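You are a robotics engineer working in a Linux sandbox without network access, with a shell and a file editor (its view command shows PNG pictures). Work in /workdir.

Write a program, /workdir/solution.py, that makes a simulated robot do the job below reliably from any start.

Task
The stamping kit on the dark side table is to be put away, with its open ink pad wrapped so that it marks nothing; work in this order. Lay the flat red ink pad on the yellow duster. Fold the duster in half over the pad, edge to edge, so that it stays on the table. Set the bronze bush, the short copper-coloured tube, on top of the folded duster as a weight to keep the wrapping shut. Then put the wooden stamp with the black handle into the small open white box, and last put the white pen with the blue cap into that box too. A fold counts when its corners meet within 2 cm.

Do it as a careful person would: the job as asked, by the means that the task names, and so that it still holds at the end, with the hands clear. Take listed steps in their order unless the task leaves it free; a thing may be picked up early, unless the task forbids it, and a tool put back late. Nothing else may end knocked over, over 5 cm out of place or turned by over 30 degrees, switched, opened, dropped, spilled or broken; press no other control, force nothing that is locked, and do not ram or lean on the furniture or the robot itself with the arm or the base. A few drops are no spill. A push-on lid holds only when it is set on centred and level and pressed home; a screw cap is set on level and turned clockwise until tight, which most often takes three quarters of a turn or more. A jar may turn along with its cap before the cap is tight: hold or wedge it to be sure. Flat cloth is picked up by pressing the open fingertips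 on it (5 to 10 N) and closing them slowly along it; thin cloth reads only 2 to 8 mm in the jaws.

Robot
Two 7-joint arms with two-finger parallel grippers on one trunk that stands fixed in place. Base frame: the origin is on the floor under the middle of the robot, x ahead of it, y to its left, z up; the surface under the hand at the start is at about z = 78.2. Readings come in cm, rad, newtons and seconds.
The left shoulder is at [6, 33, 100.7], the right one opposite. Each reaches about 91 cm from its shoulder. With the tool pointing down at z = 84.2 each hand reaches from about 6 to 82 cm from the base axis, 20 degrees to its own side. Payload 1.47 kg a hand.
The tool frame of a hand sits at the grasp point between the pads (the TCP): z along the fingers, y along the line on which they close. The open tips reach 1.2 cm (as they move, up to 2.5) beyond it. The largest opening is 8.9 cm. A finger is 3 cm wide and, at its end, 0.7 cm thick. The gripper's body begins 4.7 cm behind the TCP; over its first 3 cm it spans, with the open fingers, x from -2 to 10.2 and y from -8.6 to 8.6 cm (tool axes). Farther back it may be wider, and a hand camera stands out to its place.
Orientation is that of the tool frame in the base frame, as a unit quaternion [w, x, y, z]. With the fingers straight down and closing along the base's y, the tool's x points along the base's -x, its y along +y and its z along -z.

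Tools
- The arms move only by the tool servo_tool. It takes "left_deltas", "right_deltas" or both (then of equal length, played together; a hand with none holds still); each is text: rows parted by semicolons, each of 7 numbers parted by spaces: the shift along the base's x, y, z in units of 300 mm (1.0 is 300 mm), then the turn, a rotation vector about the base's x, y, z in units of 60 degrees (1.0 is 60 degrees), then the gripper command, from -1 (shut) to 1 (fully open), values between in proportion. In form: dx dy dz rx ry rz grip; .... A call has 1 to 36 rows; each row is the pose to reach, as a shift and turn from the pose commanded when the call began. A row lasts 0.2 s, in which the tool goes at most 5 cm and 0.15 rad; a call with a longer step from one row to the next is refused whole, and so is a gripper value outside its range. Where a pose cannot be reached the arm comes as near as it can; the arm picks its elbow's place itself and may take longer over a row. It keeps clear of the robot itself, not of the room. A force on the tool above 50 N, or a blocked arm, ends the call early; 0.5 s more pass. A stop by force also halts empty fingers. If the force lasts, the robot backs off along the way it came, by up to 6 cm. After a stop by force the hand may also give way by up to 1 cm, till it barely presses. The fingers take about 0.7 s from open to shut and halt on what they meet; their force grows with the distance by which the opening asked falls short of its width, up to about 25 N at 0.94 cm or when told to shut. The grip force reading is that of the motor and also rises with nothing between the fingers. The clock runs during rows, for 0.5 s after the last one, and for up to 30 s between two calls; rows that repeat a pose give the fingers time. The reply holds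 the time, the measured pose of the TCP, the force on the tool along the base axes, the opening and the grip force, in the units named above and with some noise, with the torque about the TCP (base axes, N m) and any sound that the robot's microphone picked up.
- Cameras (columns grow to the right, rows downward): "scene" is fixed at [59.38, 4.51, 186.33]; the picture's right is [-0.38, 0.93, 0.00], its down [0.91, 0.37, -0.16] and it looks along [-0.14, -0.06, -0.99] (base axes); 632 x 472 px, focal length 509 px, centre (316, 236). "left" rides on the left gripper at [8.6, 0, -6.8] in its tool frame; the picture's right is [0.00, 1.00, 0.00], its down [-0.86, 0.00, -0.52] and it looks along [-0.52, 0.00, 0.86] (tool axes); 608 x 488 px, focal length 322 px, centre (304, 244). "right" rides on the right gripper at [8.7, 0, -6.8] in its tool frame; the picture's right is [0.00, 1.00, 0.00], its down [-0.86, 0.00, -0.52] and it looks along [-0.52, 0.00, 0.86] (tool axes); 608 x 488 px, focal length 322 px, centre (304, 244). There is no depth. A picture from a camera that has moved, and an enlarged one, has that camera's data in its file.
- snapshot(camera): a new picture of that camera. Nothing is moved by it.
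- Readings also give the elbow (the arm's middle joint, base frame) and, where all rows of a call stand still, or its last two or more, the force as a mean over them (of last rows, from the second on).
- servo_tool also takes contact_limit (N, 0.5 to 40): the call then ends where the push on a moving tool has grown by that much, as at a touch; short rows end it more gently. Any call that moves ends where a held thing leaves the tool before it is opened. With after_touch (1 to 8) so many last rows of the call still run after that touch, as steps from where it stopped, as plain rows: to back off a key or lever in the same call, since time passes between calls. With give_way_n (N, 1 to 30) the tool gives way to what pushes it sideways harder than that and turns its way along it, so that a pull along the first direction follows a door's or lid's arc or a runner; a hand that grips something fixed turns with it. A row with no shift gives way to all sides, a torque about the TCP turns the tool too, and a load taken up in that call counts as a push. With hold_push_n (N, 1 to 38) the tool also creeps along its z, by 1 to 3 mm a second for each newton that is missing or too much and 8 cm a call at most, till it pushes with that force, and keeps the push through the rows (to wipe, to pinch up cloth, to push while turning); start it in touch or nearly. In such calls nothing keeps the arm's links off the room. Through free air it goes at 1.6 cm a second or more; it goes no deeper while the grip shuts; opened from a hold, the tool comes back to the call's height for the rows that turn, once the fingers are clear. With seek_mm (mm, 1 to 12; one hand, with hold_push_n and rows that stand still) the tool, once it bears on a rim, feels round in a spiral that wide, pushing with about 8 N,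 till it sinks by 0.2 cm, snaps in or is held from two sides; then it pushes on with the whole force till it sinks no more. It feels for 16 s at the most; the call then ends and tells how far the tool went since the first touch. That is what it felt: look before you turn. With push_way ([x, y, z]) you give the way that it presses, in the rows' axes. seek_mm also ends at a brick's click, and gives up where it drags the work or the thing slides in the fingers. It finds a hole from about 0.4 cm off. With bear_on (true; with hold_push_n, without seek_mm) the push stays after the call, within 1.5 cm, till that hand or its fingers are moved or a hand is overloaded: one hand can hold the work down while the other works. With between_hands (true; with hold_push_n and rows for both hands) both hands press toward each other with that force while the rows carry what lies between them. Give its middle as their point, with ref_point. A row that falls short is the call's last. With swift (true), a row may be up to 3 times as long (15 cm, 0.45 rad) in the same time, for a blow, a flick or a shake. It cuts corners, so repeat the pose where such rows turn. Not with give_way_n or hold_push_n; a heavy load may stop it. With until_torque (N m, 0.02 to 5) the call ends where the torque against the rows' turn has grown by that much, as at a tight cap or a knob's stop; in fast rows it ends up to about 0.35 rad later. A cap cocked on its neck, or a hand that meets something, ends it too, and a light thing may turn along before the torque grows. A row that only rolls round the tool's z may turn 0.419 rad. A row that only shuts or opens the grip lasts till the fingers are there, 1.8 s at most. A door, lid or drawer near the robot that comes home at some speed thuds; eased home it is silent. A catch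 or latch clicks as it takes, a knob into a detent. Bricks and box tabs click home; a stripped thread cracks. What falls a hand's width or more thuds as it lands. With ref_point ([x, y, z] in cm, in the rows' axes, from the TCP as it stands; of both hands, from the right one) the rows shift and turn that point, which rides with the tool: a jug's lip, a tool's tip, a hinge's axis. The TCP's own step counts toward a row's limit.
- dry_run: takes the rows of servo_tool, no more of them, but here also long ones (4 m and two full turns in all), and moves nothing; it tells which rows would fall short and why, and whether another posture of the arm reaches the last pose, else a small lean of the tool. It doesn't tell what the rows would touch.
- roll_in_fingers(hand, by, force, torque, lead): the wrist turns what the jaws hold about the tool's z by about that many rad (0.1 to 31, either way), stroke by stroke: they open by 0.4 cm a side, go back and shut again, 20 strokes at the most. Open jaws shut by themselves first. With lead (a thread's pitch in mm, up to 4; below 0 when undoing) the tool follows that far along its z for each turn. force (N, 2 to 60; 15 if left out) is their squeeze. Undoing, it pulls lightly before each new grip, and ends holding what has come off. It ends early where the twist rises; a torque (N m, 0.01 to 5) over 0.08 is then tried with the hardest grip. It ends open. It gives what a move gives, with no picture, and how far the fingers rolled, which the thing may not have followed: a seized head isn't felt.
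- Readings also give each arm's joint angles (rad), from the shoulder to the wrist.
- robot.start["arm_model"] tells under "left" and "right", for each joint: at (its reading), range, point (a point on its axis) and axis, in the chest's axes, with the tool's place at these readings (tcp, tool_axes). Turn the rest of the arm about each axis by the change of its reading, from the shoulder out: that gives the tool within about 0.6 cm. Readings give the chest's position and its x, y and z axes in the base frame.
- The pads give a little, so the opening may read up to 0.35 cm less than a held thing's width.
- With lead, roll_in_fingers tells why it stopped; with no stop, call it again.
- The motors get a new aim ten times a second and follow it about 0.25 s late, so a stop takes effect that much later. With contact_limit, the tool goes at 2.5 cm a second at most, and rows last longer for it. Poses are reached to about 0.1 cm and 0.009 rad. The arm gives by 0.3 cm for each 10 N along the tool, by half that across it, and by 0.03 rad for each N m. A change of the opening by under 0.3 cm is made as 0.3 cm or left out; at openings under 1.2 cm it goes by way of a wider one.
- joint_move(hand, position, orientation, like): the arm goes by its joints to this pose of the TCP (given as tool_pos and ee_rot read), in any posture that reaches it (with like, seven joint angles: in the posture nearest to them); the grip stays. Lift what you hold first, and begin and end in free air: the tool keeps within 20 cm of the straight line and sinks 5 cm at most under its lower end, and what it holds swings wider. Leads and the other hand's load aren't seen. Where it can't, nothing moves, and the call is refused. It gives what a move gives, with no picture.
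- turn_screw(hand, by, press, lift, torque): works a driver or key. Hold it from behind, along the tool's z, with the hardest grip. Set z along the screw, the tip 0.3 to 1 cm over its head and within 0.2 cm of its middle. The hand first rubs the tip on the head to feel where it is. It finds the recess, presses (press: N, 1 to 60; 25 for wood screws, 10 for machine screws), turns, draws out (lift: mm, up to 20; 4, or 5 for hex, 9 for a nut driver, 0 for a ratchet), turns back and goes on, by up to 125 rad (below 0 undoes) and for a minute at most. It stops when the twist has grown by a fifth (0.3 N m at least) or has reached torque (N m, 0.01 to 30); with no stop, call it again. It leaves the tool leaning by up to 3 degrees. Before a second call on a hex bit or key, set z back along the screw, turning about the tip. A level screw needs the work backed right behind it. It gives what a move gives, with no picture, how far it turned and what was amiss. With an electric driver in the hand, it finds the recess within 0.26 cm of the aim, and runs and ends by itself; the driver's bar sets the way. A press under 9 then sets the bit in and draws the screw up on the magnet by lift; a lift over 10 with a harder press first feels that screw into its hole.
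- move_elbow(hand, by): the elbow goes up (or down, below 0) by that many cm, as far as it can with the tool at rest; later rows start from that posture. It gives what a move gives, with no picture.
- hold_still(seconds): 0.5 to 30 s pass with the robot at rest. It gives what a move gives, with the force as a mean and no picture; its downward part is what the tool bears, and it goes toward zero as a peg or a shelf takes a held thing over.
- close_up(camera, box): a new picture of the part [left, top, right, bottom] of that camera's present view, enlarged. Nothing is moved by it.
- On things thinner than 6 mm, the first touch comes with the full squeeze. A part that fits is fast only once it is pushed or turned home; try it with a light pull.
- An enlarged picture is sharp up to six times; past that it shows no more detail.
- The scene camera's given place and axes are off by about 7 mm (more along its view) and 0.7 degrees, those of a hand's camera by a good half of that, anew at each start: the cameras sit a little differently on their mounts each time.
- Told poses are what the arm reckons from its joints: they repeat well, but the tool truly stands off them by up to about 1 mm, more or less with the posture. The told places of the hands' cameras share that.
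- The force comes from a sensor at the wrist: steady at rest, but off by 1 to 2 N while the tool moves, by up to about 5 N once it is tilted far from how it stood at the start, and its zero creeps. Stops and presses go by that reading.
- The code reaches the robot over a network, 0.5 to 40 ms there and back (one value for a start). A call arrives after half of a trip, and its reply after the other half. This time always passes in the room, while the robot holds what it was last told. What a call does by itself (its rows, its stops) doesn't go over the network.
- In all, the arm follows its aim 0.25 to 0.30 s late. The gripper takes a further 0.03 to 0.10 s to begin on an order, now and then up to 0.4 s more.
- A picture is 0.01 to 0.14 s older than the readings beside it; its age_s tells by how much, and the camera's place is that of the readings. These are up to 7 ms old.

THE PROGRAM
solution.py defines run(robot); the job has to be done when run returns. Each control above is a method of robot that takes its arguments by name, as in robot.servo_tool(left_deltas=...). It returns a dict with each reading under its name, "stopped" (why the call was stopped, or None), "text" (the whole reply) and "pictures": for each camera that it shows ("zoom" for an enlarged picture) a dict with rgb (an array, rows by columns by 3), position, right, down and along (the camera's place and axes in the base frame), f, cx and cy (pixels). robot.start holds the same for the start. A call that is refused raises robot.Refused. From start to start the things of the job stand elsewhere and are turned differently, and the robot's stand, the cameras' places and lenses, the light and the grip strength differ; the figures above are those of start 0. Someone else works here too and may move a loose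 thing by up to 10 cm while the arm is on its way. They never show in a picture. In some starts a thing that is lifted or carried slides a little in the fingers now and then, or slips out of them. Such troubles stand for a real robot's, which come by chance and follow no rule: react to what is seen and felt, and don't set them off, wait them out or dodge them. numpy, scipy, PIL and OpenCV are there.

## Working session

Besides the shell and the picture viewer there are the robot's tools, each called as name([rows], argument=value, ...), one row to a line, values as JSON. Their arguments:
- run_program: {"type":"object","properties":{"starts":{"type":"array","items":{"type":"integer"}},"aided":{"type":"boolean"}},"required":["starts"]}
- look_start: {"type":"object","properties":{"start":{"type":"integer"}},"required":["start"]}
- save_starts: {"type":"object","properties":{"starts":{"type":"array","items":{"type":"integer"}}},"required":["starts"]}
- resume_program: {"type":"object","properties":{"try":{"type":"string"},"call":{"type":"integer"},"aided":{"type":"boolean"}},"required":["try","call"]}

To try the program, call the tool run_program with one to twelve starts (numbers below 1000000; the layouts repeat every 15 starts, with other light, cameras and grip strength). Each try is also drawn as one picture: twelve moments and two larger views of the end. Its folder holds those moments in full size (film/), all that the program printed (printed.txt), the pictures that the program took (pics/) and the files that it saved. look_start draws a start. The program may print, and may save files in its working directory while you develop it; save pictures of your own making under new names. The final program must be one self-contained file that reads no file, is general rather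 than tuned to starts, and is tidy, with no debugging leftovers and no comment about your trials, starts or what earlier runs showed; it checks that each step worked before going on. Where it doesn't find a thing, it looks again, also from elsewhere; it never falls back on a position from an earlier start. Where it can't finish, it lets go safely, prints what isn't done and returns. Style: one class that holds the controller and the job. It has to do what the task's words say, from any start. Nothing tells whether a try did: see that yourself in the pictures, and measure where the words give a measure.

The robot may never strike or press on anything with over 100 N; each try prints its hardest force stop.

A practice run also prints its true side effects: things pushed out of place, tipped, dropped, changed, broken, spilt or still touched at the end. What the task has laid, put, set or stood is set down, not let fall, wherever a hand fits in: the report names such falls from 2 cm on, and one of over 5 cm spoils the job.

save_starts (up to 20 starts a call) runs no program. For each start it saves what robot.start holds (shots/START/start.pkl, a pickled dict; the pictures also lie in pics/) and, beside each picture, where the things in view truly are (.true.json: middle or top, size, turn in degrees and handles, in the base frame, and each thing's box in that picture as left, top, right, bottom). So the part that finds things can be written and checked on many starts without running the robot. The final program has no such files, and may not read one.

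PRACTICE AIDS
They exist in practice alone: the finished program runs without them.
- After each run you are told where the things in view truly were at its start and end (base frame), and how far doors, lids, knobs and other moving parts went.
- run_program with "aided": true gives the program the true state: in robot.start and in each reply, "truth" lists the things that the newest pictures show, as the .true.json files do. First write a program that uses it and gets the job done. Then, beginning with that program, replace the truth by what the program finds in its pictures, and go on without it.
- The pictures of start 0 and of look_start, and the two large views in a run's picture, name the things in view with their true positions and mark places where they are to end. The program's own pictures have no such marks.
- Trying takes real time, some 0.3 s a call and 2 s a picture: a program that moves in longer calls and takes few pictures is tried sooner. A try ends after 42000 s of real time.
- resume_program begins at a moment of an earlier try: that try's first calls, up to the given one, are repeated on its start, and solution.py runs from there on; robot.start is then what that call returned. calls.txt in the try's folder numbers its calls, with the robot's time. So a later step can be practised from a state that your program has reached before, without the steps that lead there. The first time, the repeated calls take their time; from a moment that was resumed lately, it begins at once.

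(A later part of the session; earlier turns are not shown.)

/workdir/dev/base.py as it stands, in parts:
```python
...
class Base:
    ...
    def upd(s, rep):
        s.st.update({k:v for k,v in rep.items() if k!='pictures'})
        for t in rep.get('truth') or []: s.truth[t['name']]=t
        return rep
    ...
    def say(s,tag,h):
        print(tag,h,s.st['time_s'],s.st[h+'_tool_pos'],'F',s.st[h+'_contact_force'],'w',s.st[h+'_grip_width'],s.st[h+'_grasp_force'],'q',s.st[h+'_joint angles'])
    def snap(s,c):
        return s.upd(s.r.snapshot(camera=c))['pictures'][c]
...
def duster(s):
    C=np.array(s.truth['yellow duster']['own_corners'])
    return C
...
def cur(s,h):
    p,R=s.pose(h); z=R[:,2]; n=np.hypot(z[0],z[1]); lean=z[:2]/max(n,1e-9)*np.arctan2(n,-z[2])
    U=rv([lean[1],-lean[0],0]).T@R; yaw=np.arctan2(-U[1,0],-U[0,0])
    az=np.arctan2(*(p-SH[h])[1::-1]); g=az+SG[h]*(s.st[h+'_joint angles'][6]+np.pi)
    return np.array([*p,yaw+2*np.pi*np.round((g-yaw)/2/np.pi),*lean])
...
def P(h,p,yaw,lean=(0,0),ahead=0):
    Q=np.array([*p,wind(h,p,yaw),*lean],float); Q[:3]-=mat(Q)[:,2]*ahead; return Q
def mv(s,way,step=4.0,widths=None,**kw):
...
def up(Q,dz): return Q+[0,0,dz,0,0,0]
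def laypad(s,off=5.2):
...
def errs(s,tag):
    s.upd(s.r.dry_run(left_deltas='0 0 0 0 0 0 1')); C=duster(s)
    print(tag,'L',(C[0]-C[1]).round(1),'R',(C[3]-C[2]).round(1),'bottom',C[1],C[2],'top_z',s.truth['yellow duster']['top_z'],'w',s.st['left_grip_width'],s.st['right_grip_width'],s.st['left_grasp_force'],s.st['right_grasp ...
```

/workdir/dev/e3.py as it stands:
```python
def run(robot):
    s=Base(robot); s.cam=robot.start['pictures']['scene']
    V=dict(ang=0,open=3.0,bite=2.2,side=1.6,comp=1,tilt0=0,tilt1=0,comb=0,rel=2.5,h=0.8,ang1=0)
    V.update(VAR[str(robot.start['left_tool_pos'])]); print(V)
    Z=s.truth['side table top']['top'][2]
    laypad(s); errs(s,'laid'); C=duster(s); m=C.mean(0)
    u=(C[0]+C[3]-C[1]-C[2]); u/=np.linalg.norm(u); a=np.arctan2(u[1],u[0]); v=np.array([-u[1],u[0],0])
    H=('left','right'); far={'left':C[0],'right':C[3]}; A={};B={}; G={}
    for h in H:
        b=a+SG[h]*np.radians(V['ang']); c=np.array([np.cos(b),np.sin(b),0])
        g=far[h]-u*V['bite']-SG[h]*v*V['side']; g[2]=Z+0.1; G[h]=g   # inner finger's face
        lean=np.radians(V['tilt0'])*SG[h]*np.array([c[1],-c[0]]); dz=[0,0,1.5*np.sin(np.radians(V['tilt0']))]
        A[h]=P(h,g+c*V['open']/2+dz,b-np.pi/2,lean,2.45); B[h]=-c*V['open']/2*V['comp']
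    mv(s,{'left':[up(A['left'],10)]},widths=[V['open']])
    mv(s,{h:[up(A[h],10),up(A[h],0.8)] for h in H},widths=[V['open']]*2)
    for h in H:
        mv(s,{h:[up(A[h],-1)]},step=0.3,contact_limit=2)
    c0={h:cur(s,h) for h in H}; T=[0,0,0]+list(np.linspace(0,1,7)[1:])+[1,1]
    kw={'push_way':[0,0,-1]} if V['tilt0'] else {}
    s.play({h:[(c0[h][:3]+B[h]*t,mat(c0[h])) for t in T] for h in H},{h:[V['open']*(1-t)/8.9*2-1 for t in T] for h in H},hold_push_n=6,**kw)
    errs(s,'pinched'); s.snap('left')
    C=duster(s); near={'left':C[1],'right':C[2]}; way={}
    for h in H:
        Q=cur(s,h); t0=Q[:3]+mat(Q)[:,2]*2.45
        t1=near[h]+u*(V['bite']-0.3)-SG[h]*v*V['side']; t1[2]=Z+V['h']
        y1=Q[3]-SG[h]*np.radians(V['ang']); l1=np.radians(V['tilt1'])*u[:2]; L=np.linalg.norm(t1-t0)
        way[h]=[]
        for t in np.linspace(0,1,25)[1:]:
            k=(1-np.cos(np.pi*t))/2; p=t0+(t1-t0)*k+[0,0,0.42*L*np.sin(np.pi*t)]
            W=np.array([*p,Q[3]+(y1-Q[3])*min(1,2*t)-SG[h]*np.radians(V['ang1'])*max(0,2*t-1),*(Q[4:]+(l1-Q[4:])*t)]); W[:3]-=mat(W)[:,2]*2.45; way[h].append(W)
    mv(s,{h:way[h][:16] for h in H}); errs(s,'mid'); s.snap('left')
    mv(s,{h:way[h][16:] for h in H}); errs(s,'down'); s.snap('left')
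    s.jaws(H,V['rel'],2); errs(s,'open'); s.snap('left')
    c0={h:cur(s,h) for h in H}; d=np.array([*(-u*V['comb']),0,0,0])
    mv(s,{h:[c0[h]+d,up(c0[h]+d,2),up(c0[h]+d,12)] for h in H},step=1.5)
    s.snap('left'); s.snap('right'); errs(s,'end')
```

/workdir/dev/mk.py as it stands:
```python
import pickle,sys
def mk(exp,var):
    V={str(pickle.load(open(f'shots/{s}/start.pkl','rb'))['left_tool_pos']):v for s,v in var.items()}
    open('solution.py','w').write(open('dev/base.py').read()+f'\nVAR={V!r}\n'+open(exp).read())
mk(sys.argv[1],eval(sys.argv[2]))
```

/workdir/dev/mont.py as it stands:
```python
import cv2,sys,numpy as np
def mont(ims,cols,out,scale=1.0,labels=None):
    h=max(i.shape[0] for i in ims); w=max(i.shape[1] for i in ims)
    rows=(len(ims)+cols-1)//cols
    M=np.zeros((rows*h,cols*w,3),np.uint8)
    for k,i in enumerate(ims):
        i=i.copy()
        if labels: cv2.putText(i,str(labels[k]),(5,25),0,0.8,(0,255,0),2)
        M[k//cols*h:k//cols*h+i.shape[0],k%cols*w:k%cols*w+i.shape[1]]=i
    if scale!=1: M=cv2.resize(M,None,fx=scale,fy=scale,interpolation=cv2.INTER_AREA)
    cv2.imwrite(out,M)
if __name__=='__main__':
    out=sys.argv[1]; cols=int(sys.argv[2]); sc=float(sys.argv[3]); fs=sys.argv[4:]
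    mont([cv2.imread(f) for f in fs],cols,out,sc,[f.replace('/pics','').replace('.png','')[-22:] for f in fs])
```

View /tmp/a.png

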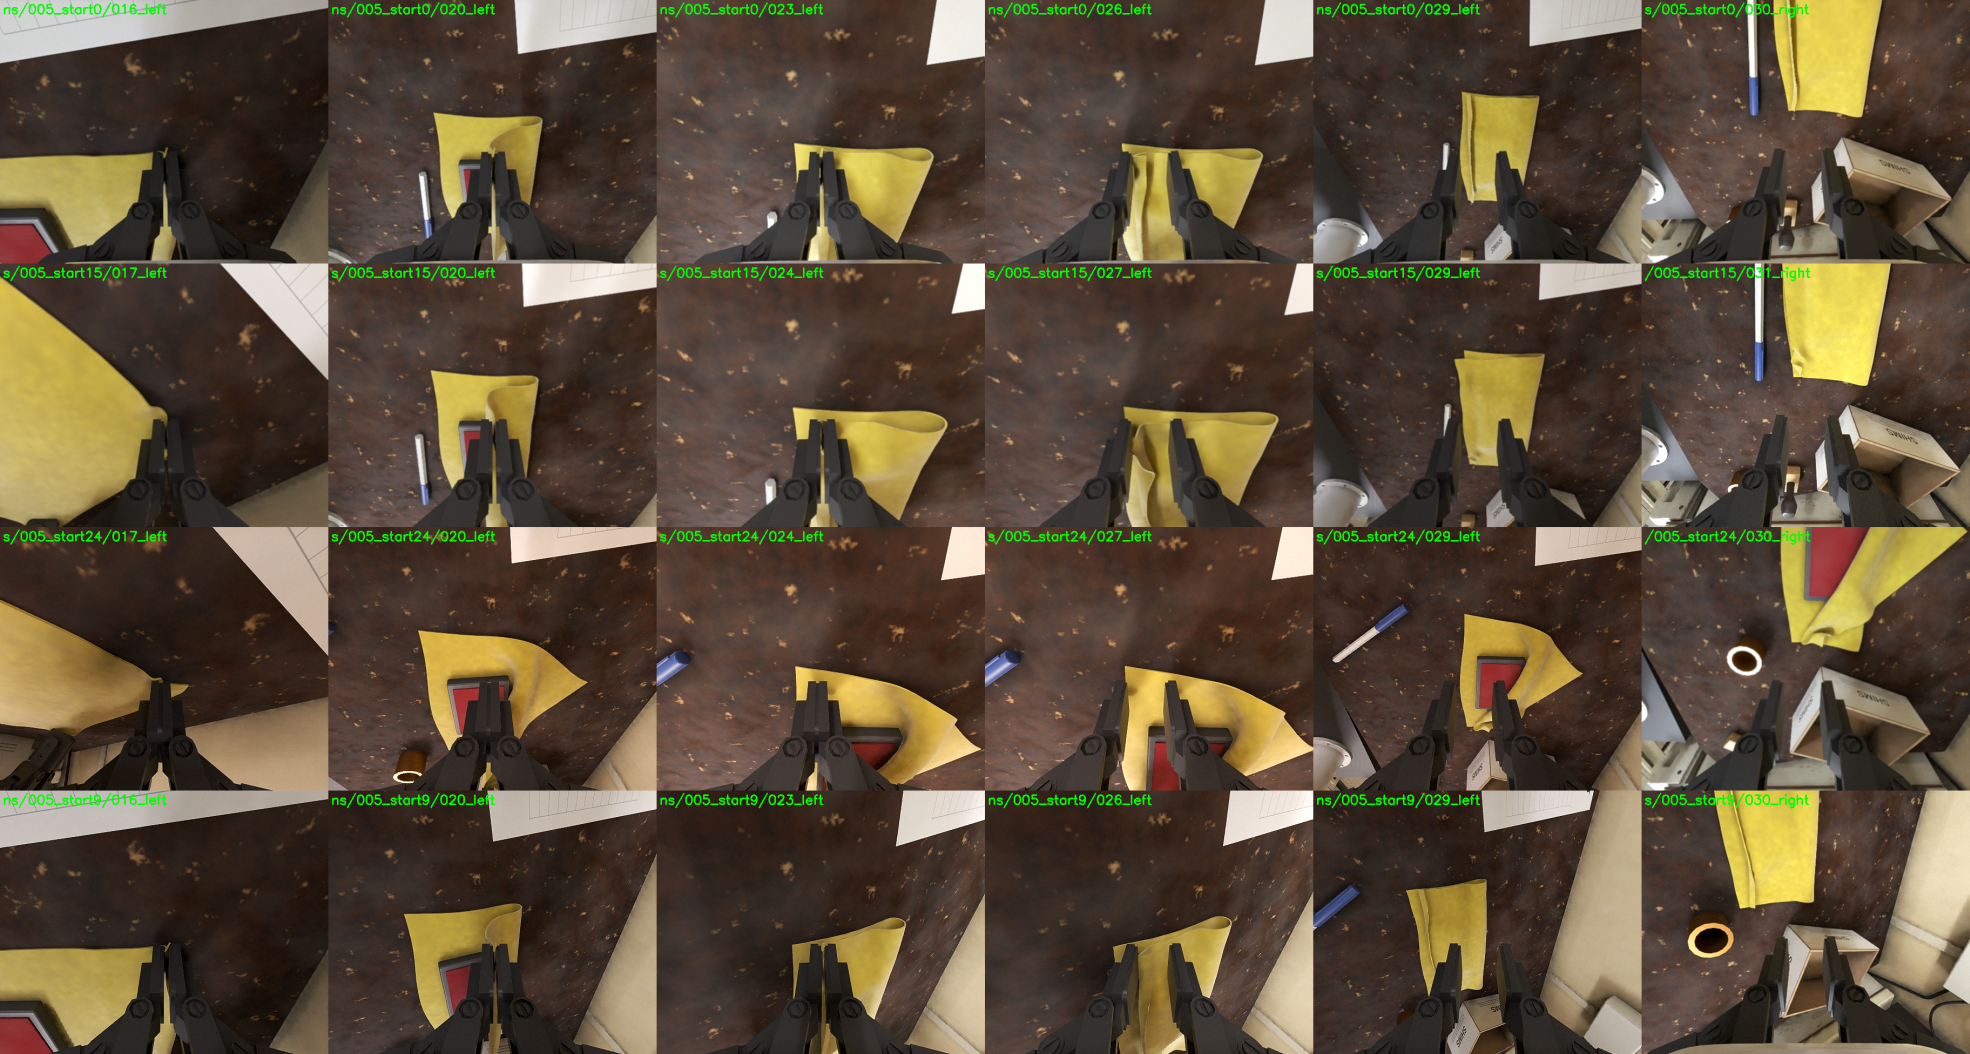

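```bash
cd /workdir; python3 - <<'E'
import cv2,sys; sys.path.insert(0,'dev')
from mont import mont
L=[('0/pics/026_left',180,230),('0/pics/029_left',190,140),('0/pics/030_right',230,60),('9/pics/030_right',210,50),('15/pics/029_left',190,140),('15/pics/031_right',230,60)]
mont([cv2.resize(cv2.imread(f'runs/005_start{n}.png')[y:y+180,x:x+240],None,fx=2.2,fy=2.2,interpolation=cv2.INTER_CUBIC) for n,x,y in L],3,'/tmp/a.png',1,[l[0] for l in L])
E
cat runs/005_start0/calls.txt | tr '\n' ';'
```

```text
1 3.6 s servo_tool;2 4.8 s servo_tool;3 7.6 s servo_tool;4 8.6 s servo_tool;5 9.8 s servo_tool;6 9.9 s dry_run;7 15.5 s servo_tool;8 19.3 s servo_tool;9 20.7 s servo_tool;10 22.4 s servo_tool;11 25.1 s servo_tool;12 25.2 s dry_run;13 25.2 s snapshot;14 29.0 s servo_tool;15 29.1 s dry_run;16 29.1 s snapshot;17 31.4 s servo_tool;18 31.5 s dry_run;19 31.5 s snapshot;20 32.9 s servo_tool;21 33.0 s dry_run;22 33.0 s snapshot;23 35.6 s servo_tool;24 35.6 s snapshot;25 35.7 s snapshot;26 35.7 s dry_run;
```

View /tmp/a.png

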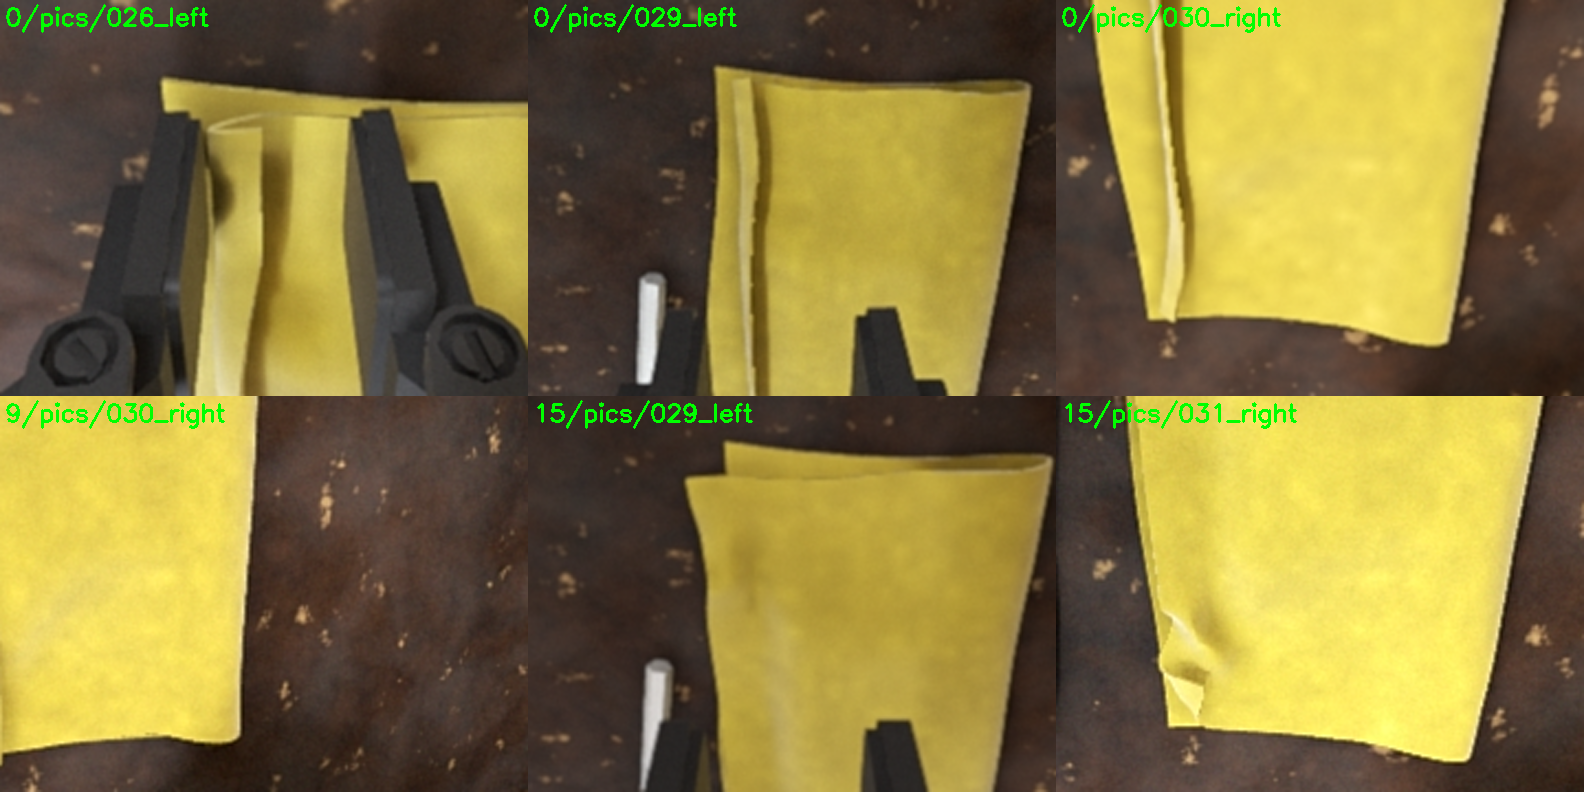

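```bash
cd /workdir; python3 - <<'E'
s=open('dev/e3.py').read()
s=s.replace("def run(robot):","import builtins\ndef print(*a): builtins.print(*a,file=open('log.txt','a'))\ndef run(robot):")
s=s.replace("ang1=0)","ang1=0,land=1.0,drag=0,push=6)")
s=s.replace("u*(V['bite']-0.3)","u*V['land']")
s=s.replace("    laypad(s);","""    if V['drag']:
        C=duster(s); u=(C[0]+C[3]-C[1]-C[2]); u/=np.linalg.norm(u); g=(C[1]+C[2])/2+u*2.5; g[2]=Z+0.1
        G=P('left',g,np.arctan2(u[1],u[0]),(0,0),1.2)
        mv(s,{'left':[up(G,12),up(G,.8)]}); mv(s,{'left':[up(G,-1)]},step=0.3,contact_limit=2)
        G=cur(s,'left'); mv(s,{'left':[G,G,G,G+[-V['drag'],1,0,0,0,0]]},step=0.5,hold_push_n=4); s.say('dragged','left')
        mv(s,{'left':[up(cur(s,'left'),12)]}); errs(s,'drag'); print(duster(s)-C)
    laypad(s);""")
s=s.replace("errs(s,'pinched'); s.snap('left')","errs(s,'pinched')").replace("errs(s,'mid'); s.snap('left')","").replace("errs(s,'down'); s.snap('left')","errs(s,'down')").replace("errs(s,'open'); s.snap('left')","errs(s,'open')")
s=s.replace("s.snap('left'); s.snap('right'); errs(s,'end')","errs(s,'end'); s.upd(robot.hold_still(seconds=6)); errs(s,'late'); s.snap('left')")
open('dev/e4.py','w').write(s)
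E
python3 dev/mk.py dev/e4.py "{0:dict(), 15:dict(bite=1.2,open=2.5), 9:dict(bite=1.6,open=3), 24:dict(bite=0.8,open=2.5), 5:dict(bite=3.2,open=4,land=2), 20:dict(bite=1.6,comp=0,drag=6), 11:dict(bite=1.6,h=1.6), 26:dict(bite=1.6,h=0.9,comb=2,rel=1.5), 13:dict(bite=2.2,tilt1=45,h=1.8,rel=1.6,land=2),28:dict(bite=1.6,side=0.8,drag=6)}"
```

```text
(no output)
```

run_program(starts=[0,15,9,24,5,20,11,26,28], aided=true)

```text
start 0: the program ran to its end; ended at 42 s after 22 calls; force stops 0; side effects: none; picture: runs/006_start0/film.png
truly, at the start (base frame, cm): red ink pad middle [41.1, 20.6, 78.8], turned -96.0 degrees; yellow duster middle [50.9, -5.2, 78.2], its own corners [[62.2, 6.0, 78.3], [40.4, 6.3, 78.3], [40.1, -15.7, 78.3], [61.9, -16.0, 78.3]], 100% lying open; side table top top [48.1, -5.0, 78.2], turned -179.0 degrees; bronze bush middle [29.1, -38.4, 79.7], turned -84.0 degrees; paid stamp middle [38.9, -37.4, 82.1], turned 82.0 degrees; small white box middle [53.4, -29.1, 81.7], turned 66.0 degrees; ballpoint pen middle [36.9, -8.8, 78.6], turned -99.0 degrees; picking list middle [58.8, 20.1, 78.2], its own corners [[47.5, 26.3, 78.2], [49.3, 11.6, 78.2], [70.1, 14.0, 78.2], [68.4, 28.7, 78.2]], 100% lying open; mini oven flex middle [71.0, -44.5, 109.4]
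truly, at the end (base frame, cm): yellow duster middle [45.2, -5.1, 78.7], its own corners [[40.8, 6.1, 79.2], [40.9, 6.2, 78.3], [40.6, -15.7, 78.3], [40.5, -15.4, 79.2]], 50% lying open; side table top top [48.1, -5.0, 78.2], turned -179.0 degrees; bronze bush middle [29.1, -38.4, 79.7], turned -84.0 degrees; paid stamp middle [38.9, -37.4, 82.1], turned 82.0 degrees; small white box middle [53.4, -29.1, 81.7], turned 66.0 degrees; ballpoint pen middle [36.9, -8.8, 78.6], turned -99.0 degrees; picking list middle [58.8, 20.1, 78.2], its own corners [[47.5, 26.3, 78.2], [49.3, 11.6, 78.2], [70.1, 14.0, 78.2], [68.4, 28.7, 78.2]], 100% lying open; microwave flex middle [70.9, -42.2, 95.2]

start 15: the program ran to its end; ended at 43 s after 22 calls; force stops 0; side effects: none; picture: runs/006_start15/film.png
truly, at the start (base frame, cm): red ink pad middle [41.1, 20.6, 79.1], turned -96.0 degrees; yellow duster middle [50.9, -5.2, 78.5], its own corners [[62.2, 6.0, 78.5], [40.4, 6.3, 78.6], [40.1, -15.7, 78.5], [61.9, -16.0, 78.6]], 100% lying open; side table top top [48.1, -5.0, 78.4], turned -179.0 degrees; bronze bush middle [29.1, -38.4, 79.9], turned -84.0 degrees; paid stamp middle [38.9, -37.4, 82.3], turned 82.0 degrees; small white box middle [53.4, -29.1, 81.9], turned 66.0 degrees; ballpoint pen middle [36.9, -8.8, 78.9], turned -99.0 degrees; picking list middle [58.8, 20.1, 78.5], its own corners [[47.5, 26.3, 78.5], [49.3, 11.6, 78.5], [70.1, 14.0, 78.5], [68.4, 28.7, 78.5]], 100% lying open
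truly, at the end (base frame, cm): red ink pad middle [46.1, -4.8, 79.2], turned -91.0 degrees; yellow duster middle [51.1, -5.2, 78.5], its own corners [[62.4, 5.9, 78.5], [40.8, 6.3, 78.6], [40.4, -15.7, 78.5], [62.0, -15.8, 78.5]], 100% lying open; side table top top [48.1, -5.0, 78.4], turned -179.0 degrees; bronze bush middle [29.1, -38.4, 79.9], turned -84.0 degrees; paid stamp middle [38.9, -37.4, 82.3], turned 82.0 degrees; small white box middle [53.4, -29.1, 81.9], turned 66.0 degrees; ballpoint pen middle [36.9, -8.8, 78.9], turned -99.0 degrees; picking list middle [58.8, 20.1, 78.5], its own corners [[47.5, 26.3, 78.5], [49.3, 11.6, 78.5], [70.1, 14.0, 78.5], [68.4, 28.7, 78.5]], 100% lying open

start 9: the program ran to its end; ended at 44 s after 22 calls; force stops 0; side effects: none; picture: runs/006_start9/film.png
truly, at the start (base frame, cm): red ink pad middle [28.4, 19.7, 79.2], turned -86.0 degrees; yellow duster middle [52.4, -3.8, 78.6], its own corners [[62.9, 8.2, 78.6], [41.2, 7.0, 78.6], [42.3, -15.0, 78.6], [64.1, -13.8, 78.6]], 100% lying open; side table top top [49.6, -3.8, 78.5], turned -175.0 degrees; bronze bush middle [36.7, -16.7, 80.0], turned 164.0 degrees; paid stamp middle [33.1, -37.7, 82.4], turned -35.0 degrees; small white box middle [52.6, -27.1, 82.0], turned 70.0 degrees; ballpoint pen middle [28.9, 3.4, 79.0], turned 35.0 degrees; picking list middle [58.6, 22.0, 78.5], its own corners [[46.9, 27.3, 78.6], [49.6, 12.8, 78.5], [70.2, 16.7, 78.5], [67.5, 31.2, 78.5]], 100% lying open
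truly, at the end (base frame, cm): red ink pad middle [47.6, -3.8, 79.3], turned -87.0 degrees; yellow duster middle [48.7, -2.7, 79.2], its own corners [[43.0, 7.2, 79.6], [41.9, 7.0, 78.6], [43.2, -14.8, 78.6], [58.8, -5.1, 82.1]], 57% lying open; side table top top [49.6, -3.8, 78.5], turned -175.0 degrees; bronze bush middle [36.7, -16.7, 80.0], turned 164.0 degrees; paid stamp middle [33.1, -37.7, 82.4], turned -35.0 degrees; small white box middle [52.6, -27.1, 82.0], turned 70.0 degrees; ballpoint pen middle [28.9, 3.4, 79.0], turned 35.0 degrees; picking list middle [58.6, 22.0, 78.5], its own corners [[46.9, 27.3, 78.6], [49.6, 12.8, 78.5], [70.2, 16.7, 78.5], [67.5, 31.2, 78.5]], 100% lying open

start 24: the program ran to its end; ended at 43 s after 22 calls; force stops 0; side effects: none; picture: runs/006_start24/film.png
truly, at the start (base frame, cm): red ink pad middle [28.4, 19.7, 79.2], turned -86.0 degrees; yellow duster middle [52.4, -3.8, 78.6], its own corners [[62.9, 8.2, 78.6], [41.2, 7.0, 78.7], [42.3, -15.0, 78.6], [64.1, -13.8, 78.7]], 100% lying open; side table top top [49.6, -3.8, 78.6], turned -175.0 degrees; bronze bush middle [36.7, -16.7, 80.1], turned 164.0 degrees; paid stamp middle [33.1, -37.7, 82.5], turned -35.0 degrees; small white box middle [52.6, -27.1, 82.1], turned 70.0 degrees; ballpoint pen middle [28.9, 3.4, 79.0], turned 35.0 degrees; picking list middle [58.6, 22.0, 78.6], its own corners [[46.9, 27.3, 78.6], [49.6, 12.8, 78.6], [70.2, 16.7, 78.6], [67.5, 31.2, 78.6]], 100% lying open
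truly, at the end (base frame, cm): red ink pad middle [28.8, 16.6, 79.2], turned -93.0 degrees; yellow duster middle [52.6, -3.7, 78.6], its own corners [[63.2, 8.2, 78.6], [41.4, 7.1, 78.7], [42.5, -14.9, 78.6], [64.2, -13.7, 78.7]], 100% lying open; side table top top [49.6, -3.8, 78.6], turned -175.0 degrees; bronze bush middle [36.7, -16.7, 80.1], turned 164.0 degrees; paid stamp middle [33.1, -37.7, 82.5], turned -35.0 degrees; small white box middle [52.6, -27.1, 82.1], turned 70.0 degrees; ballpoint pen middle [28.9, 3.4, 79.0], turned 35.0 degrees; picking list middle [58.6, 22.0, 78.6], its own corners [[46.9, 27.3, 78.6], [49.6, 12.8, 78.6], [70.2, 16.7, 78.6], [67.5, 31.2, 78.6]], 100% lying open; microwave flex middle [74.9, -39.4, 95.6]

start 5: the program ran to its end; ended at 42 s after 22 calls; force stops 0; side effects: none; picture: runs/006_start5/film.png
truly, at the start (base frame, cm): red ink pad middle [46.1, 16.7, 79.1], turned 7.0 degrees; yellow duster middle [57.1, -7.3, 78.5], its own corners [[68.4, 4.0, 78.5], [46.6, 4.1, 78.5], [46.3, -17.9, 78.5], [68.1, -18.1, 78.6]], 100% lying open; side table top top [54.3, -7.1, 78.4], turned -179.0 degrees; bronze bush middle [42.4, -40.3, 79.9], turned -120.0 degrees; paid stamp middle [39.2, -28.6, 82.3], turned -136.0 degrees; small white box middle [62.4, -38.8, 81.9], turned -49.0 degrees; ballpoint pen middle [34.7, -10.2, 78.9], turned 64.0 degrees; picking list middle [64.9, 18.0, 78.5], its own corners [[53.6, 24.1, 78.5], [55.4, 9.4, 78.5], [76.2, 12.0, 78.5], [74.4, 26.7, 78.5]], 100% lying open
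truly, at the end (base frame, cm): yellow duster middle [51.4, -7.3, 79.0], its own corners [[46.1, 3.7, 79.5], [47.0, 4.1, 78.5], [46.8, -17.9, 78.5], [46.4, -17.4, 80.0]], 50% lying open; side table top top [54.3, -7.1, 78.4], turned -179.0 degrees; bronze bush middle [42.4, -40.3, 79.9], turned -120.0 degrees; paid stamp middle [39.2, -28.6, 82.3], turned -136.0 degrees; small white box middle [62.4, -38.8, 81.9], turned -49.0 degrees; ballpoint pen middle [34.7, -10.2, 78.9], turned 64.0 degrees; picking list middle [64.9, 18.0, 78.5], its own corners [[53.6, 24.1, 78.5], [55.4, 9.4, 78.5], [76.2, 12.0, 78.5], [74.4, 26.7, 78.5]], 100% lying open; microwave flex middle [77.3, -44.3, 95.5]; mini oven flex middle [77.3, -46.6, 109.6]

start 20: the program ran to its end; ended at 52 s after 27 calls; force stops 0; side effects: none; picture: runs/006_start20/film.png
truly, at the start (base frame, cm): red ink pad middle [46.1, 16.7, 77.9], turned 7.0 degrees; yellow duster middle [57.1, -7.3, 77.4], its own corners [[68.4, 4.0, 77.4], [46.6, 4.1, 77.4], [46.3, -17.9, 77.4], [68.1, -18.1, 77.4]], 100% lying open; side table top top [54.3, -7.1, 77.3], turned -179.0 degrees; bronze bush middle [42.4, -40.3, 78.8], turned -120.0 degrees; paid stamp middle [39.2, -28.6, 81.2], turned -136.0 degrees; small white box middle [62.4, -38.8, 80.8], turned -49.0 degrees; ballpoint pen middle [34.7, -10.2, 77.7], turned 64.0 degrees; mini oven flex middle [77.3, -46.6, 108.5]; microwave flex middle [77.3, -44.3, 94.4]
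truly, at the end (base frame, cm): red ink pad middle [47.1, -5.8, 78.0], turned 90.0 degrees; yellow duster middle [48.5, -7.4, 78.0], its own corners [[60.0, -4.8, 77.4], [42.0, 5.1, 77.4], [41.9, -16.9, 77.4], [42.6, -16.9, 78.3]], 62% lying open; side table top top [54.3, -7.1, 77.3], turned -179.0 degrees; bronze bush middle [42.4, -40.3, 78.8], turned -120.0 degrees; paid stamp middle [39.2, -28.6, 81.2], turned -136.0 degrees; small white box middle [62.4, -38.8, 80.8], turned -49.0 degrees; ballpoint pen middle [34.7, -10.2, 77.7], turned 64.0 degrees; picking list middle [64.9, 18.0, 77.3], its own corners [[53.6, 24.1, 77.3], [55.4, 9.4, 77.3], [76.2, 12.0, 77.3], [74.4, 26.7, 77.3]], 100% lying open; microwave flex middle [77.3, -44.3, 94.4]

start 11: the program ran to its end; ended at 42 s after 22 calls; force stops 0; side effects: none; picture: runs/006_start11/film.png
truly, at the start (base frame, cm): red ink pad middle [35.4, 23.6, 77.7], turned 27.0 degrees; yellow duster middle [56.7, -6.0, 77.2], its own corners [[68.1, 5.2, 77.2], [46.3, 5.5, 77.2], [45.8, -16.5, 77.2], [67.6, -16.9, 77.2]], 100% lying open; side table top top [53.9, -5.8, 77.1], turned -180.0 degrees; bronze bush middle [42.1, -15.1, 78.6], turned 171.0 degrees; paid stamp middle [38.4, -31.8, 81.0], turned -92.0 degrees; small white box middle [66.1, -32.0, 80.6], turned 82.0 degrees; ballpoint pen middle [36.7, 1.7, 77.5], turned -22.0 degrees; microwave flex middle [76.5, -43.2, 94.2]; picking list middle [64.7, 19.3, 77.1], its own corners [[53.5, 25.4, 77.1], [55.1, 10.7, 77.1], [76.0, 13.1, 77.1], [74.3, 27.8, 77.1]], 100% lying open
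truly, at the end (base frame, cm): red ink pad middle [51.9, -5.6, 77.8], turned 89.0 degrees; yellow duster middle [56.8, -6.1, 77.2], its own corners [[68.0, 4.9, 77.2], [46.8, 5.5, 77.2], [45.9, -16.4, 77.2], [67.6, -16.8, 77.2]], 100% lying open; side table top top [53.9, -5.8, 77.1], turned -180.0 degrees; bronze bush middle [42.1, -15.1, 78.6], turned 171.0 degrees; paid stamp middle [38.4, -31.8, 81.0], turned -92.0 degrees; small white box middle [66.1, -32.0, 80.6], turned 82.0 degrees; ballpoint pen middle [36.7, 1.7, 77.5], turned -22.0 degrees; picking list middle [64.7, 19.3, 77.1], its own corners [[53.5, 25.4, 77.1], [55.1, 10.7, 77.1], [76.0, 13.1, 77.1], [74.3, 27.8, 77.1]], 100% lying open

start 26: the program ran to its end; ended at 41 s after 22 calls; force stops 0; side effects: none; picture: runs/006_start26/film.png
truly, at the start (base frame, cm): red ink pad middle [35.4, 23.7, 78.1], turned 27.0 degrees; yellow duster middle [56.7, -6.0, 77.5], its own corners [[68.1, 5.2, 77.6], [46.3, 5.5, 77.6], [45.8, -16.5, 77.6], [67.6, -16.8, 77.6]], 100% lying open; side table top top [53.9, -5.8, 77.5], turned -180.0 degrees; bronze bush middle [42.1, -15.1, 79.0], turned 171.0 degrees; paid stamp middle [38.4, -31.8, 81.4], turned -92.0 degrees; small white box middle [66.1, -32.0, 81.0], turned 82.0 degrees; ballpoint pen middle [36.7, 1.7, 77.9], turned -22.0 degrees
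truly, at the end (base frame, cm): red ink pad middle [51.8, -5.7, 78.2], turned 89.0 degrees; yellow duster middle [52.9, -7.2, 78.2], its own corners [[64.5, -5.2, 77.6], [46.9, 5.5, 77.6], [46.0, -16.3, 77.6], [47.3, -16.1, 78.6]], 62% lying open; side table top top [53.9, -5.8, 77.5], turned -180.0 degrees; bronze bush middle [40.9, -15.1, 79.0], turned 166.0 degrees; paid stamp middle [38.4, -31.8, 81.4], turned -92.0 degrees; small white box middle [66.1, -32.0, 81.0], turned 82.0 degrees; ballpoint pen middle [36.7, 1.7, 77.9], turned -22.0 degrees; picking list middle [64.7, 19.3, 77.5], its own corners [[53.5, 25.5, 77.5], [55.1, 10.8, 77.5], [76.0, 13.1, 77.5], [74.3, 27.8, 77.5]], 100% lying open

start 28: the program ran to its end; ended at 52 s after 27 calls; force stops 0; side effects: none; picture: runs/006_start28/film.png
truly, at the start (base frame, cm): red ink pad middle [36.0, 23.8, 78.1], turned -164.0 degrees; yellow duster middle [56.0, -3.6, 77.5], its own corners [[66.3, 8.6, 77.5], [44.5, 6.9, 77.6], [46.2, -15.1, 77.5], [67.9, -13.4, 77.6]], 100% lying open; side table top top [53.2, -3.7, 77.5], turned -174.0 degrees; bronze bush middle [54.8, -32.8, 78.9], turned 44.0 degrees; paid stamp middle [37.4, -15.8, 81.3], turned -81.0 degrees; small white box middle [69.5, -28.0, 80.9], turned 131.0 degrees; ballpoint pen middle [32.5, -0.2, 77.9], turned -91.0 degrees; picking list middle [61.6, 22.3, 77.5], its own corners [[49.8, 27.4, 77.5], [52.9, 12.9, 77.5], [73.4, 17.2, 77.5], [70.4, 31.7, 77.5]], 100% lying open; office light switch middle [68.7, 51.2, 115.0], turned to 50.0 degrees (shut 0.0, open 50.0)
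truly, at the end (base frame, cm): red ink pad middle [36.7, 22.0, 78.1], turned -157.0 degrees; yellow duster middle [46.3, -4.1, 77.9], its own corners [[56.9, 0.7, 77.5], [39.8, 8.0, 77.6], [38.5, -13.9, 77.5], [41.3, -13.6, 78.3]], 63% lying open; side table top top [53.2, -3.7, 77.5], turned -174.0 degrees; bronze bush middle [54.8, -32.8, 78.9], turned 44.0 degrees; paid stamp middle [37.4, -15.8, 81.3], turned -81.0 degrees; small white box middle [69.5, -28.0, 80.9], turned 131.0 degrees; ballpoint pen middle [32.5, -0.2, 77.9], turned -91.0 degrees; picking list middle [61.6, 22.3, 77.5], its own corners [[49.8, 27.4, 77.5], [52.9, 12.9, 77.5], [73.4, 17.2, 77.5], [70.4, 31.7, 77.5]], 100% lying open
truly, parts that move: office light switch turns from 0 (shut) to 50 (open) degrees: 50 at the start, 50 to 50 on the way, 50 at the end
```

```bash
cd /workdir; N=$(ls runs | tail -1 | cut -c1-3); for R in runs/${N}_*; do echo == $R; grep -v -e STOP -e laid $R/log.txt | sed "s/'ang': 0, //;s/'tilt0': 0, //;s/'//g"; done; python3 - <<E
import cv2,sys,glob; sys.path.insert(0,'dev')
from mont import mont
F=[f for f in sorted(glob.glob('runs/${N}_*/pics/*.png')) if '/000_' not in f]
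mont([cv2.imread(f)[140:400,180:440] for f in F],5,'/tmp/a.png',1.3,[f.split('/')[1][4:] for f in F])
E
```

```text
== runs/006_start0
{open: 3.0, bite: 2.2, side: 1.6, comp: 1, tilt1: 0, comb: 0, rel: 2.5, h: 0.8, ang1: 0, land: 1.0, drag: 0, push: 6}
pinched L [19.4 -0.3 -0.1] R [19.5 -0.2 -0.1] bottom [40.9  6.2 78.3] [ 40.6 -15.7  78.3] top_z 79.1 w 0.24 0.24 24.8 25.0 t 25.3
down L [0.9 0.  0.6] R [1.2 0.  0.7] bottom [41.1  6.2 78.3] [ 40.6 -15.6  78.3] top_z 79.8 w 0.24 0.24 24.5 24.9 t 31.5
open L [ 0.8 -0.3  1.6] R [0.8 0.4 1.7] bottom [40.9  6.2 78.3] [ 40.6 -15.7  78.3] top_z 80.0 w 2.52 2.52 0.0 0.0 t 32.9
end L [-0.1 -0.1  0.9] R [-0.1  0.3  0.9] bottom [40.9  6.2 78.3] [ 40.6 -15.7  78.3] top_z 79.7 w 2.52 2.52 0.1 0.0 t 35.5
late L [-0.1 -0.1  0.9] R [-0.1  0.3  0.9] bottom [40.9  6.2 78.3] [ 40.6 -15.7  78.3] top_z 79.7 w 2.52 2.52 0.1 0.0 t 42.1
== runs/006_start11
{open: 3.0, bite: 1.6, side: 1.6, comp: 1, tilt1: 0, comb: 0, rel: 2.5, h: 1.6, ang1: 0, land: 1.0, drag: 0, push: 6}
pinched L [20.  -0.6 -0.1] R [21.2 -0.3  0. ] bottom [46.8  5.5 77.2] [ 46.  -16.5  77.2] top_z 77.4 w 0.0 0.0 19.4 21.8 t 25.7
down L [21.2 -0.6  0. ] R [21.7 -0.4  0. ] bottom [46.8  5.5 77.2] [ 45.9 -16.4  77.2] top_z 77.4 w 0.0 0.0 18.4 21.7 t 31.8
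open L [21.2 -0.6  0. ] R [21.7 -0.4  0. ] bottom [46.8  5.5 77.2] [ 45.9 -16.4  77.2] top_z 77.4 w 2.49 2.49 0.0 0.0 t 33.2
end L [21.2 -0.6  0. ] R [21.7 -0.4  0. ] bottom [46.8  5.5 77.2] [ 45.9 -16.4  77.2] top_z 77.4 w 2.49 2.49 0.0 0.1 t 35.8
late L [21.2 -0.6  0. ] R [21.7 -0.4  0. ] bottom [46.8  5.5 77.2] [ 45.9 -16.4  77.2] top_z 77.4 w 2.49 2.49 0.0 0.2 t 42.3
== runs/006_start15
{open: 2.5, bite: 1.2, side: 1.6, comp: 1, tilt1: 0, comb: 0, rel: 2.5, h: 0.8, ang1: 0, land: 1.0, drag: 0, push: 6}
pinched L [21.4 -0.3 -0.1] R [21.4 -0.2  0. ] bottom [40.8  6.3 78.6] [ 40.4 -15.7  78.5] top_z 78.7 w 0.0 0.0 22.7 22.7 t 25.6
down L [21.6 -0.4 -0.1] R [21.6 -0.1  0. ] bottom [40.8  6.3 78.6] [ 40.4 -15.7  78.5] top_z 78.8 w 0.0 0.0 22.9 23.0 t 32.3
open L [21.6 -0.4 -0.1] R [21.6 -0.1  0. ] bottom [40.8  6.3 78.6] [ 40.4 -15.7  78.5] top_z 78.8 w 2.49 2.49 0.0 0.1 t 33.7
end L [21.6 -0.4 -0.1] R [21.6 -0.1  0. ] bottom [40.8  6.3 78.6] [ 40.4 -15.7  78.5] top_z 78.8 w 2.49 2.49 0.0 0.1 t 36.3
late L [21.6 -0.4 -0.1] R [21.6 -0.1  0. ] bottom [40.8  6.3 78.6] [ 40.4 -15.7  78.5] top_z 78.8 w 2.49 2.49 0.0 0.0 t 42.8
== runs/006_start20
{open: 3.0, bite: 1.6, side: 1.6, comp: 0, tilt1: 0, comb: 0, rel: 2.5, h: 0.8, ang1: 0, land: 1.0, drag: 6, push: 6}
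dragged left 8.2 [43.13, -5.99, 78.68] F [1.5, -0.3, 4.3] w 8.93 0.2 q [0.923, 0.478, -0.12, 1.96, 0.086, 0.707, -2.4]
drag L [21.8 -0.2  0. ] R [21.8 -0.2  0. ] bottom [40.7  5.2 77.4] [ 40.3 -16.8  77.4] top_z 77.5 w 8.88 8.88 0.0 0.1 t 9.6
[[-5.9  1.   0. ]
 [-5.9  1.1  0. ]
 [-6.   1.1  0. ]
 [-6.   1.1  0. ]]
pinched L [21.4 -0.2  0. ] R [20.1 -0.1  0.1] bottom [41.9  5.  77.4] [ 42.  -16.9  77.4] top_z 77.8 w 0.0 0.17 22.9 28.0 t 35.7
down L [ 17.8 -10.    0. ] R [1.  0.  0.8] bottom [41.9  5.1 77.4] [ 41.9 -16.9  77.4] top_z 80.4 w 0.0 0.17 22.8 27.4 t 41.8
open L [ 18. -10.   0.] R [1.4 0.2 1.3] bottom [41.9  5.1 77.4] [ 41.9 -16.9  77.4] top_z 80.3 w 2.48 2.52 0.2 0.2 t 43.2
end L [18.  -9.9  0. ] R [0.7 0.  0.9] bottom [42.   5.1 77.4] [ 41.9 -16.9  77.4] top_z 80.3 w 2.48 2.56 0.1 0.0 t 45.8
late L [18.  -9.9  0. ] R [0.7 0.  0.9] bottom [42.   5.1 77.4] [ 41.9 -16.9  77.4] top_z 80.3 w 2.48 2.56 0.1 0.1 t 52.3
== runs/006_start24
{open: 2.5, bite: 0.8, side: 1.6, comp: 1, tilt1: 0, comb: 0, rel: 2.5, h: 0.8, ang1: 0, land: 1.0, drag: 0, push: 6}
pinched L [21.4  1.1 -0.1] R [21.3  1.1  0. ] bottom [41.6  7.1 78.7] [ 42.6 -14.9  78.6] top_z 78.8 w 0.0 0.0 0.3 0.2 t 26.3
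down L [21.8  1.1 -0.1] R [21.7  1.2  0.1] bottom [41.4  7.1 78.7] [ 42.5 -14.9  78.6] top_z 78.7 w 0.0 0.0 0.0 0.1 t 32.4
open L [21.8  1.1 -0.1] R [21.7  1.2  0.1] bottom [41.4  7.1 78.7] [ 42.5 -14.9  78.6] top_z 78.7 w 2.5 2.5 0.0 0.1 t 33.8
end L [21.8  1.1 -0.1] R [21.7  1.2  0.1] bottom [41.4  7.1 78.7] [ 42.5 -14.9  78.6] top_z 78.7 w 2.5 2.5 0.0 0.1 t 36.4
late L [21.8  1.1 -0.1] R [21.7  1.2  0.1] bottom [41.4  7.1 78.7] [ 42.5 -14.9  78.6] top_z 78.7 w 2.5 2.5 0.1 0.0 t 43.0
== runs/006_start26
{open: 3.0, bite: 1.6, side: 1.6, comp: 1, tilt1: 0, comb: 2, rel: 1.5, h: 0.9, ang1: 0, land: 1.0, drag: 0, push: 6}
pinched L [21.1 -0.5 -0.1] R [20.2  0.  -0.1] bottom [46.8  5.5 77.6] [ 46.1 -16.4  77.6] top_z 78.0 w 0.0 0.13 22.7 27.9 t 24.4
down L [ 17.4 -10.8   0. ] R [1.2 0.  0.2] bottom [46.9  5.5 77.6] [ 46.1 -16.4  77.6] top_z 80.5 w 0.0 0.08 22.4 28.2 t 30.5
open L [ 17.5 -10.7   0. ] R [ 1.6 -0.2  0.5] bottom [46.9  5.5 77.6] [ 46.2 -16.3  77.6] top_z 80.4 w 1.48 1.48 0.1 0.0 t 31.8
end L [ 17.6 -10.7   0. ] R [1.3 0.2 1. ] bottom [46.9  5.5 77.6] [ 46.  -16.3  77.6] top_z 80.4 w 1.48 1.48 0.0 0.1 t 34.6
late L [ 17.6 -10.7   0. ] R [1.3 0.2 1. ] bottom [46.9  5.5 77.6] [ 46.  -16.3  77.6] top_z 80.4 w 1.48 1.48 0.1 0.0 t 41.1
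== runs/006_start28
{open: 3.0, bite: 1.6, side: 0.8, comp: 1, tilt1: 0, comb: 0, rel: 2.5, h: 0.8, ang1: 0, land: 1.0, drag: 6, push: 6}
dragged left 9.0 [41.98, -2.94, 78.8] F [1.0, -0.2, 3.2] w 8.88 0.3 q [1.381, 0.482, -0.62, 2.068, 0.419, 0.717, -2.567]
drag L [21.7  1.6 -0.1] R [21.7  1.6  0.1] bottom [38.7  8.  77.6] [ 40.2 -14.   77.5] top_z 77.7 w 8.88 8.88 0.0 0.1 t 10.9
[[-5.9  1.   0. ]
 [-5.8  1.1  0. ]
 [-6.   1.1  0. ]
 [-6.   1.   0. ]]
pinched L [20.1  1.2 -0.1] R [20.1  1.5  0.1] bottom [39.   8.1 77.6] [ 40.4 -13.9  77.5] top_z 77.8 w 0.0 0.13 19.4 27.5 t 35.0
down L [17.1 -7.2 -0.1] R [2.9 0.5 0.2] bottom [39.8  8.  77.6] [ 38.6 -13.9  77.5] top_z 80.0 w 0.0 0.13 20.0 27.7 t 41.1
open L [17.2 -7.3 -0.1] R [3.3 0.2 0.5] bottom [39.8  8.  77.6] [ 38.5 -13.9  77.5] top_z 79.9 w 2.48 2.52 0.1 0.0 t 42.5
end L [17.1 -7.3 -0.1] R [2.8 0.3 0.8] bottom [39.8  8.  77.6] [ 38.5 -13.9  77.5] top_z 79.9 w 2.48 2.52 0.1 0.0 t 45.1
late L [17.1 -7.3 -0.1] R [2.8 0.3 0.8] bottom [39.8  8.  77.6] [ 38.5 -13.9  77.5] top_z 79.9 w 2.48 2.52 0.0 0.0 t 51.7
== runs/006_start5
{open: 4, bite: 3.2, side: 1.6, comp: 1, tilt1: 0, comb: 0, rel: 2.5, h: 0.8, ang1: 0, land: 2, drag: 0, push: 6}
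pinched L [18.7 -0.2  0. ] R [18.6 -0.1  0. ] bottom [47.   4.1 78.5] [ 46.8 -17.9  78.5] top_z 79.7 w 0.84 0.84 5.8 7.2 t 25.8
down L [ 2.2 -0.2  0.6] R [2.2 0.2 0.5] bottom [47.   4.1 78.5] [ 46.9 -17.9  78.5] top_z 80.5 w 0.84 0.84 6.0 7.7 t 31.7
open L [ 2.  -0.7  2.6] R [1.5 0.6 2.5] bottom [47.   4.1 78.5] [ 46.9 -17.9  78.5] top_z 81.1 w 2.44 2.52 0.1 0.1 t 33.1
end L [-0.9 -0.4  1. ] R [-0.4  0.5  1.5] bottom [47.   4.1 78.5] [ 46.8 -17.9  78.5] top_z 80.0 w 2.44 2.52 0.0 0.1 t 35.7
late L [-0.9 -0.4  1. ] R [-0.4  0.5  1.5] bottom [47.   4.1 78.5] [ 46.8 -17.9  78.5] top_z 80.0 w 2.44 2.52 0.1 0.1 t 42.2
== runs/006_start9
{open: 3, bite: 1.6, side: 1.6, comp: 1, tilt1: 0, comb: 0, rel: 2.5, h: 0.8, ang1: 0, land: 1.0, drag: 0, push: 6}
pinched L [19.7  1.   0. ] R [21.3  1.2  0. ] bottom [41.9  7.  78.6] [ 42.6 -14.9  78.6] top_z 79.2 w 0.21 0.0 28.4 22.8 t 26.8
down L [0.7 0.1 0.6] R [14.6  8.7  4.1] bottom [42.2  7.  78.6] [ 43.2 -14.8  78.6] top_z 82.7 w 0.21 0.0 28.1 22.9 t 33.7
open L [1.6 0.1 0.3] R [15.4  9.4  3.6] bottom [42.   7.  78.6] [ 43.2 -14.8  78.6] top_z 82.2 w 2.52 2.48 0.0 0.2 t 35.0
end L [1.1 0.2 1. ] R [15.6  9.7  3.5] bottom [41.9  7.  78.6] [ 43.2 -14.8  78.6] top_z 82.1 w 2.52 2.48 0.0 0.0 t 37.6
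late L [1.1 0.2 1. ] R [15.6  9.7  3.5] bottom [41.9  7.  78.6] [ 43.2 -14.8  78.6] top_z 82.1 w 2.52 2.48 0.0 0.2 t 44.1
```

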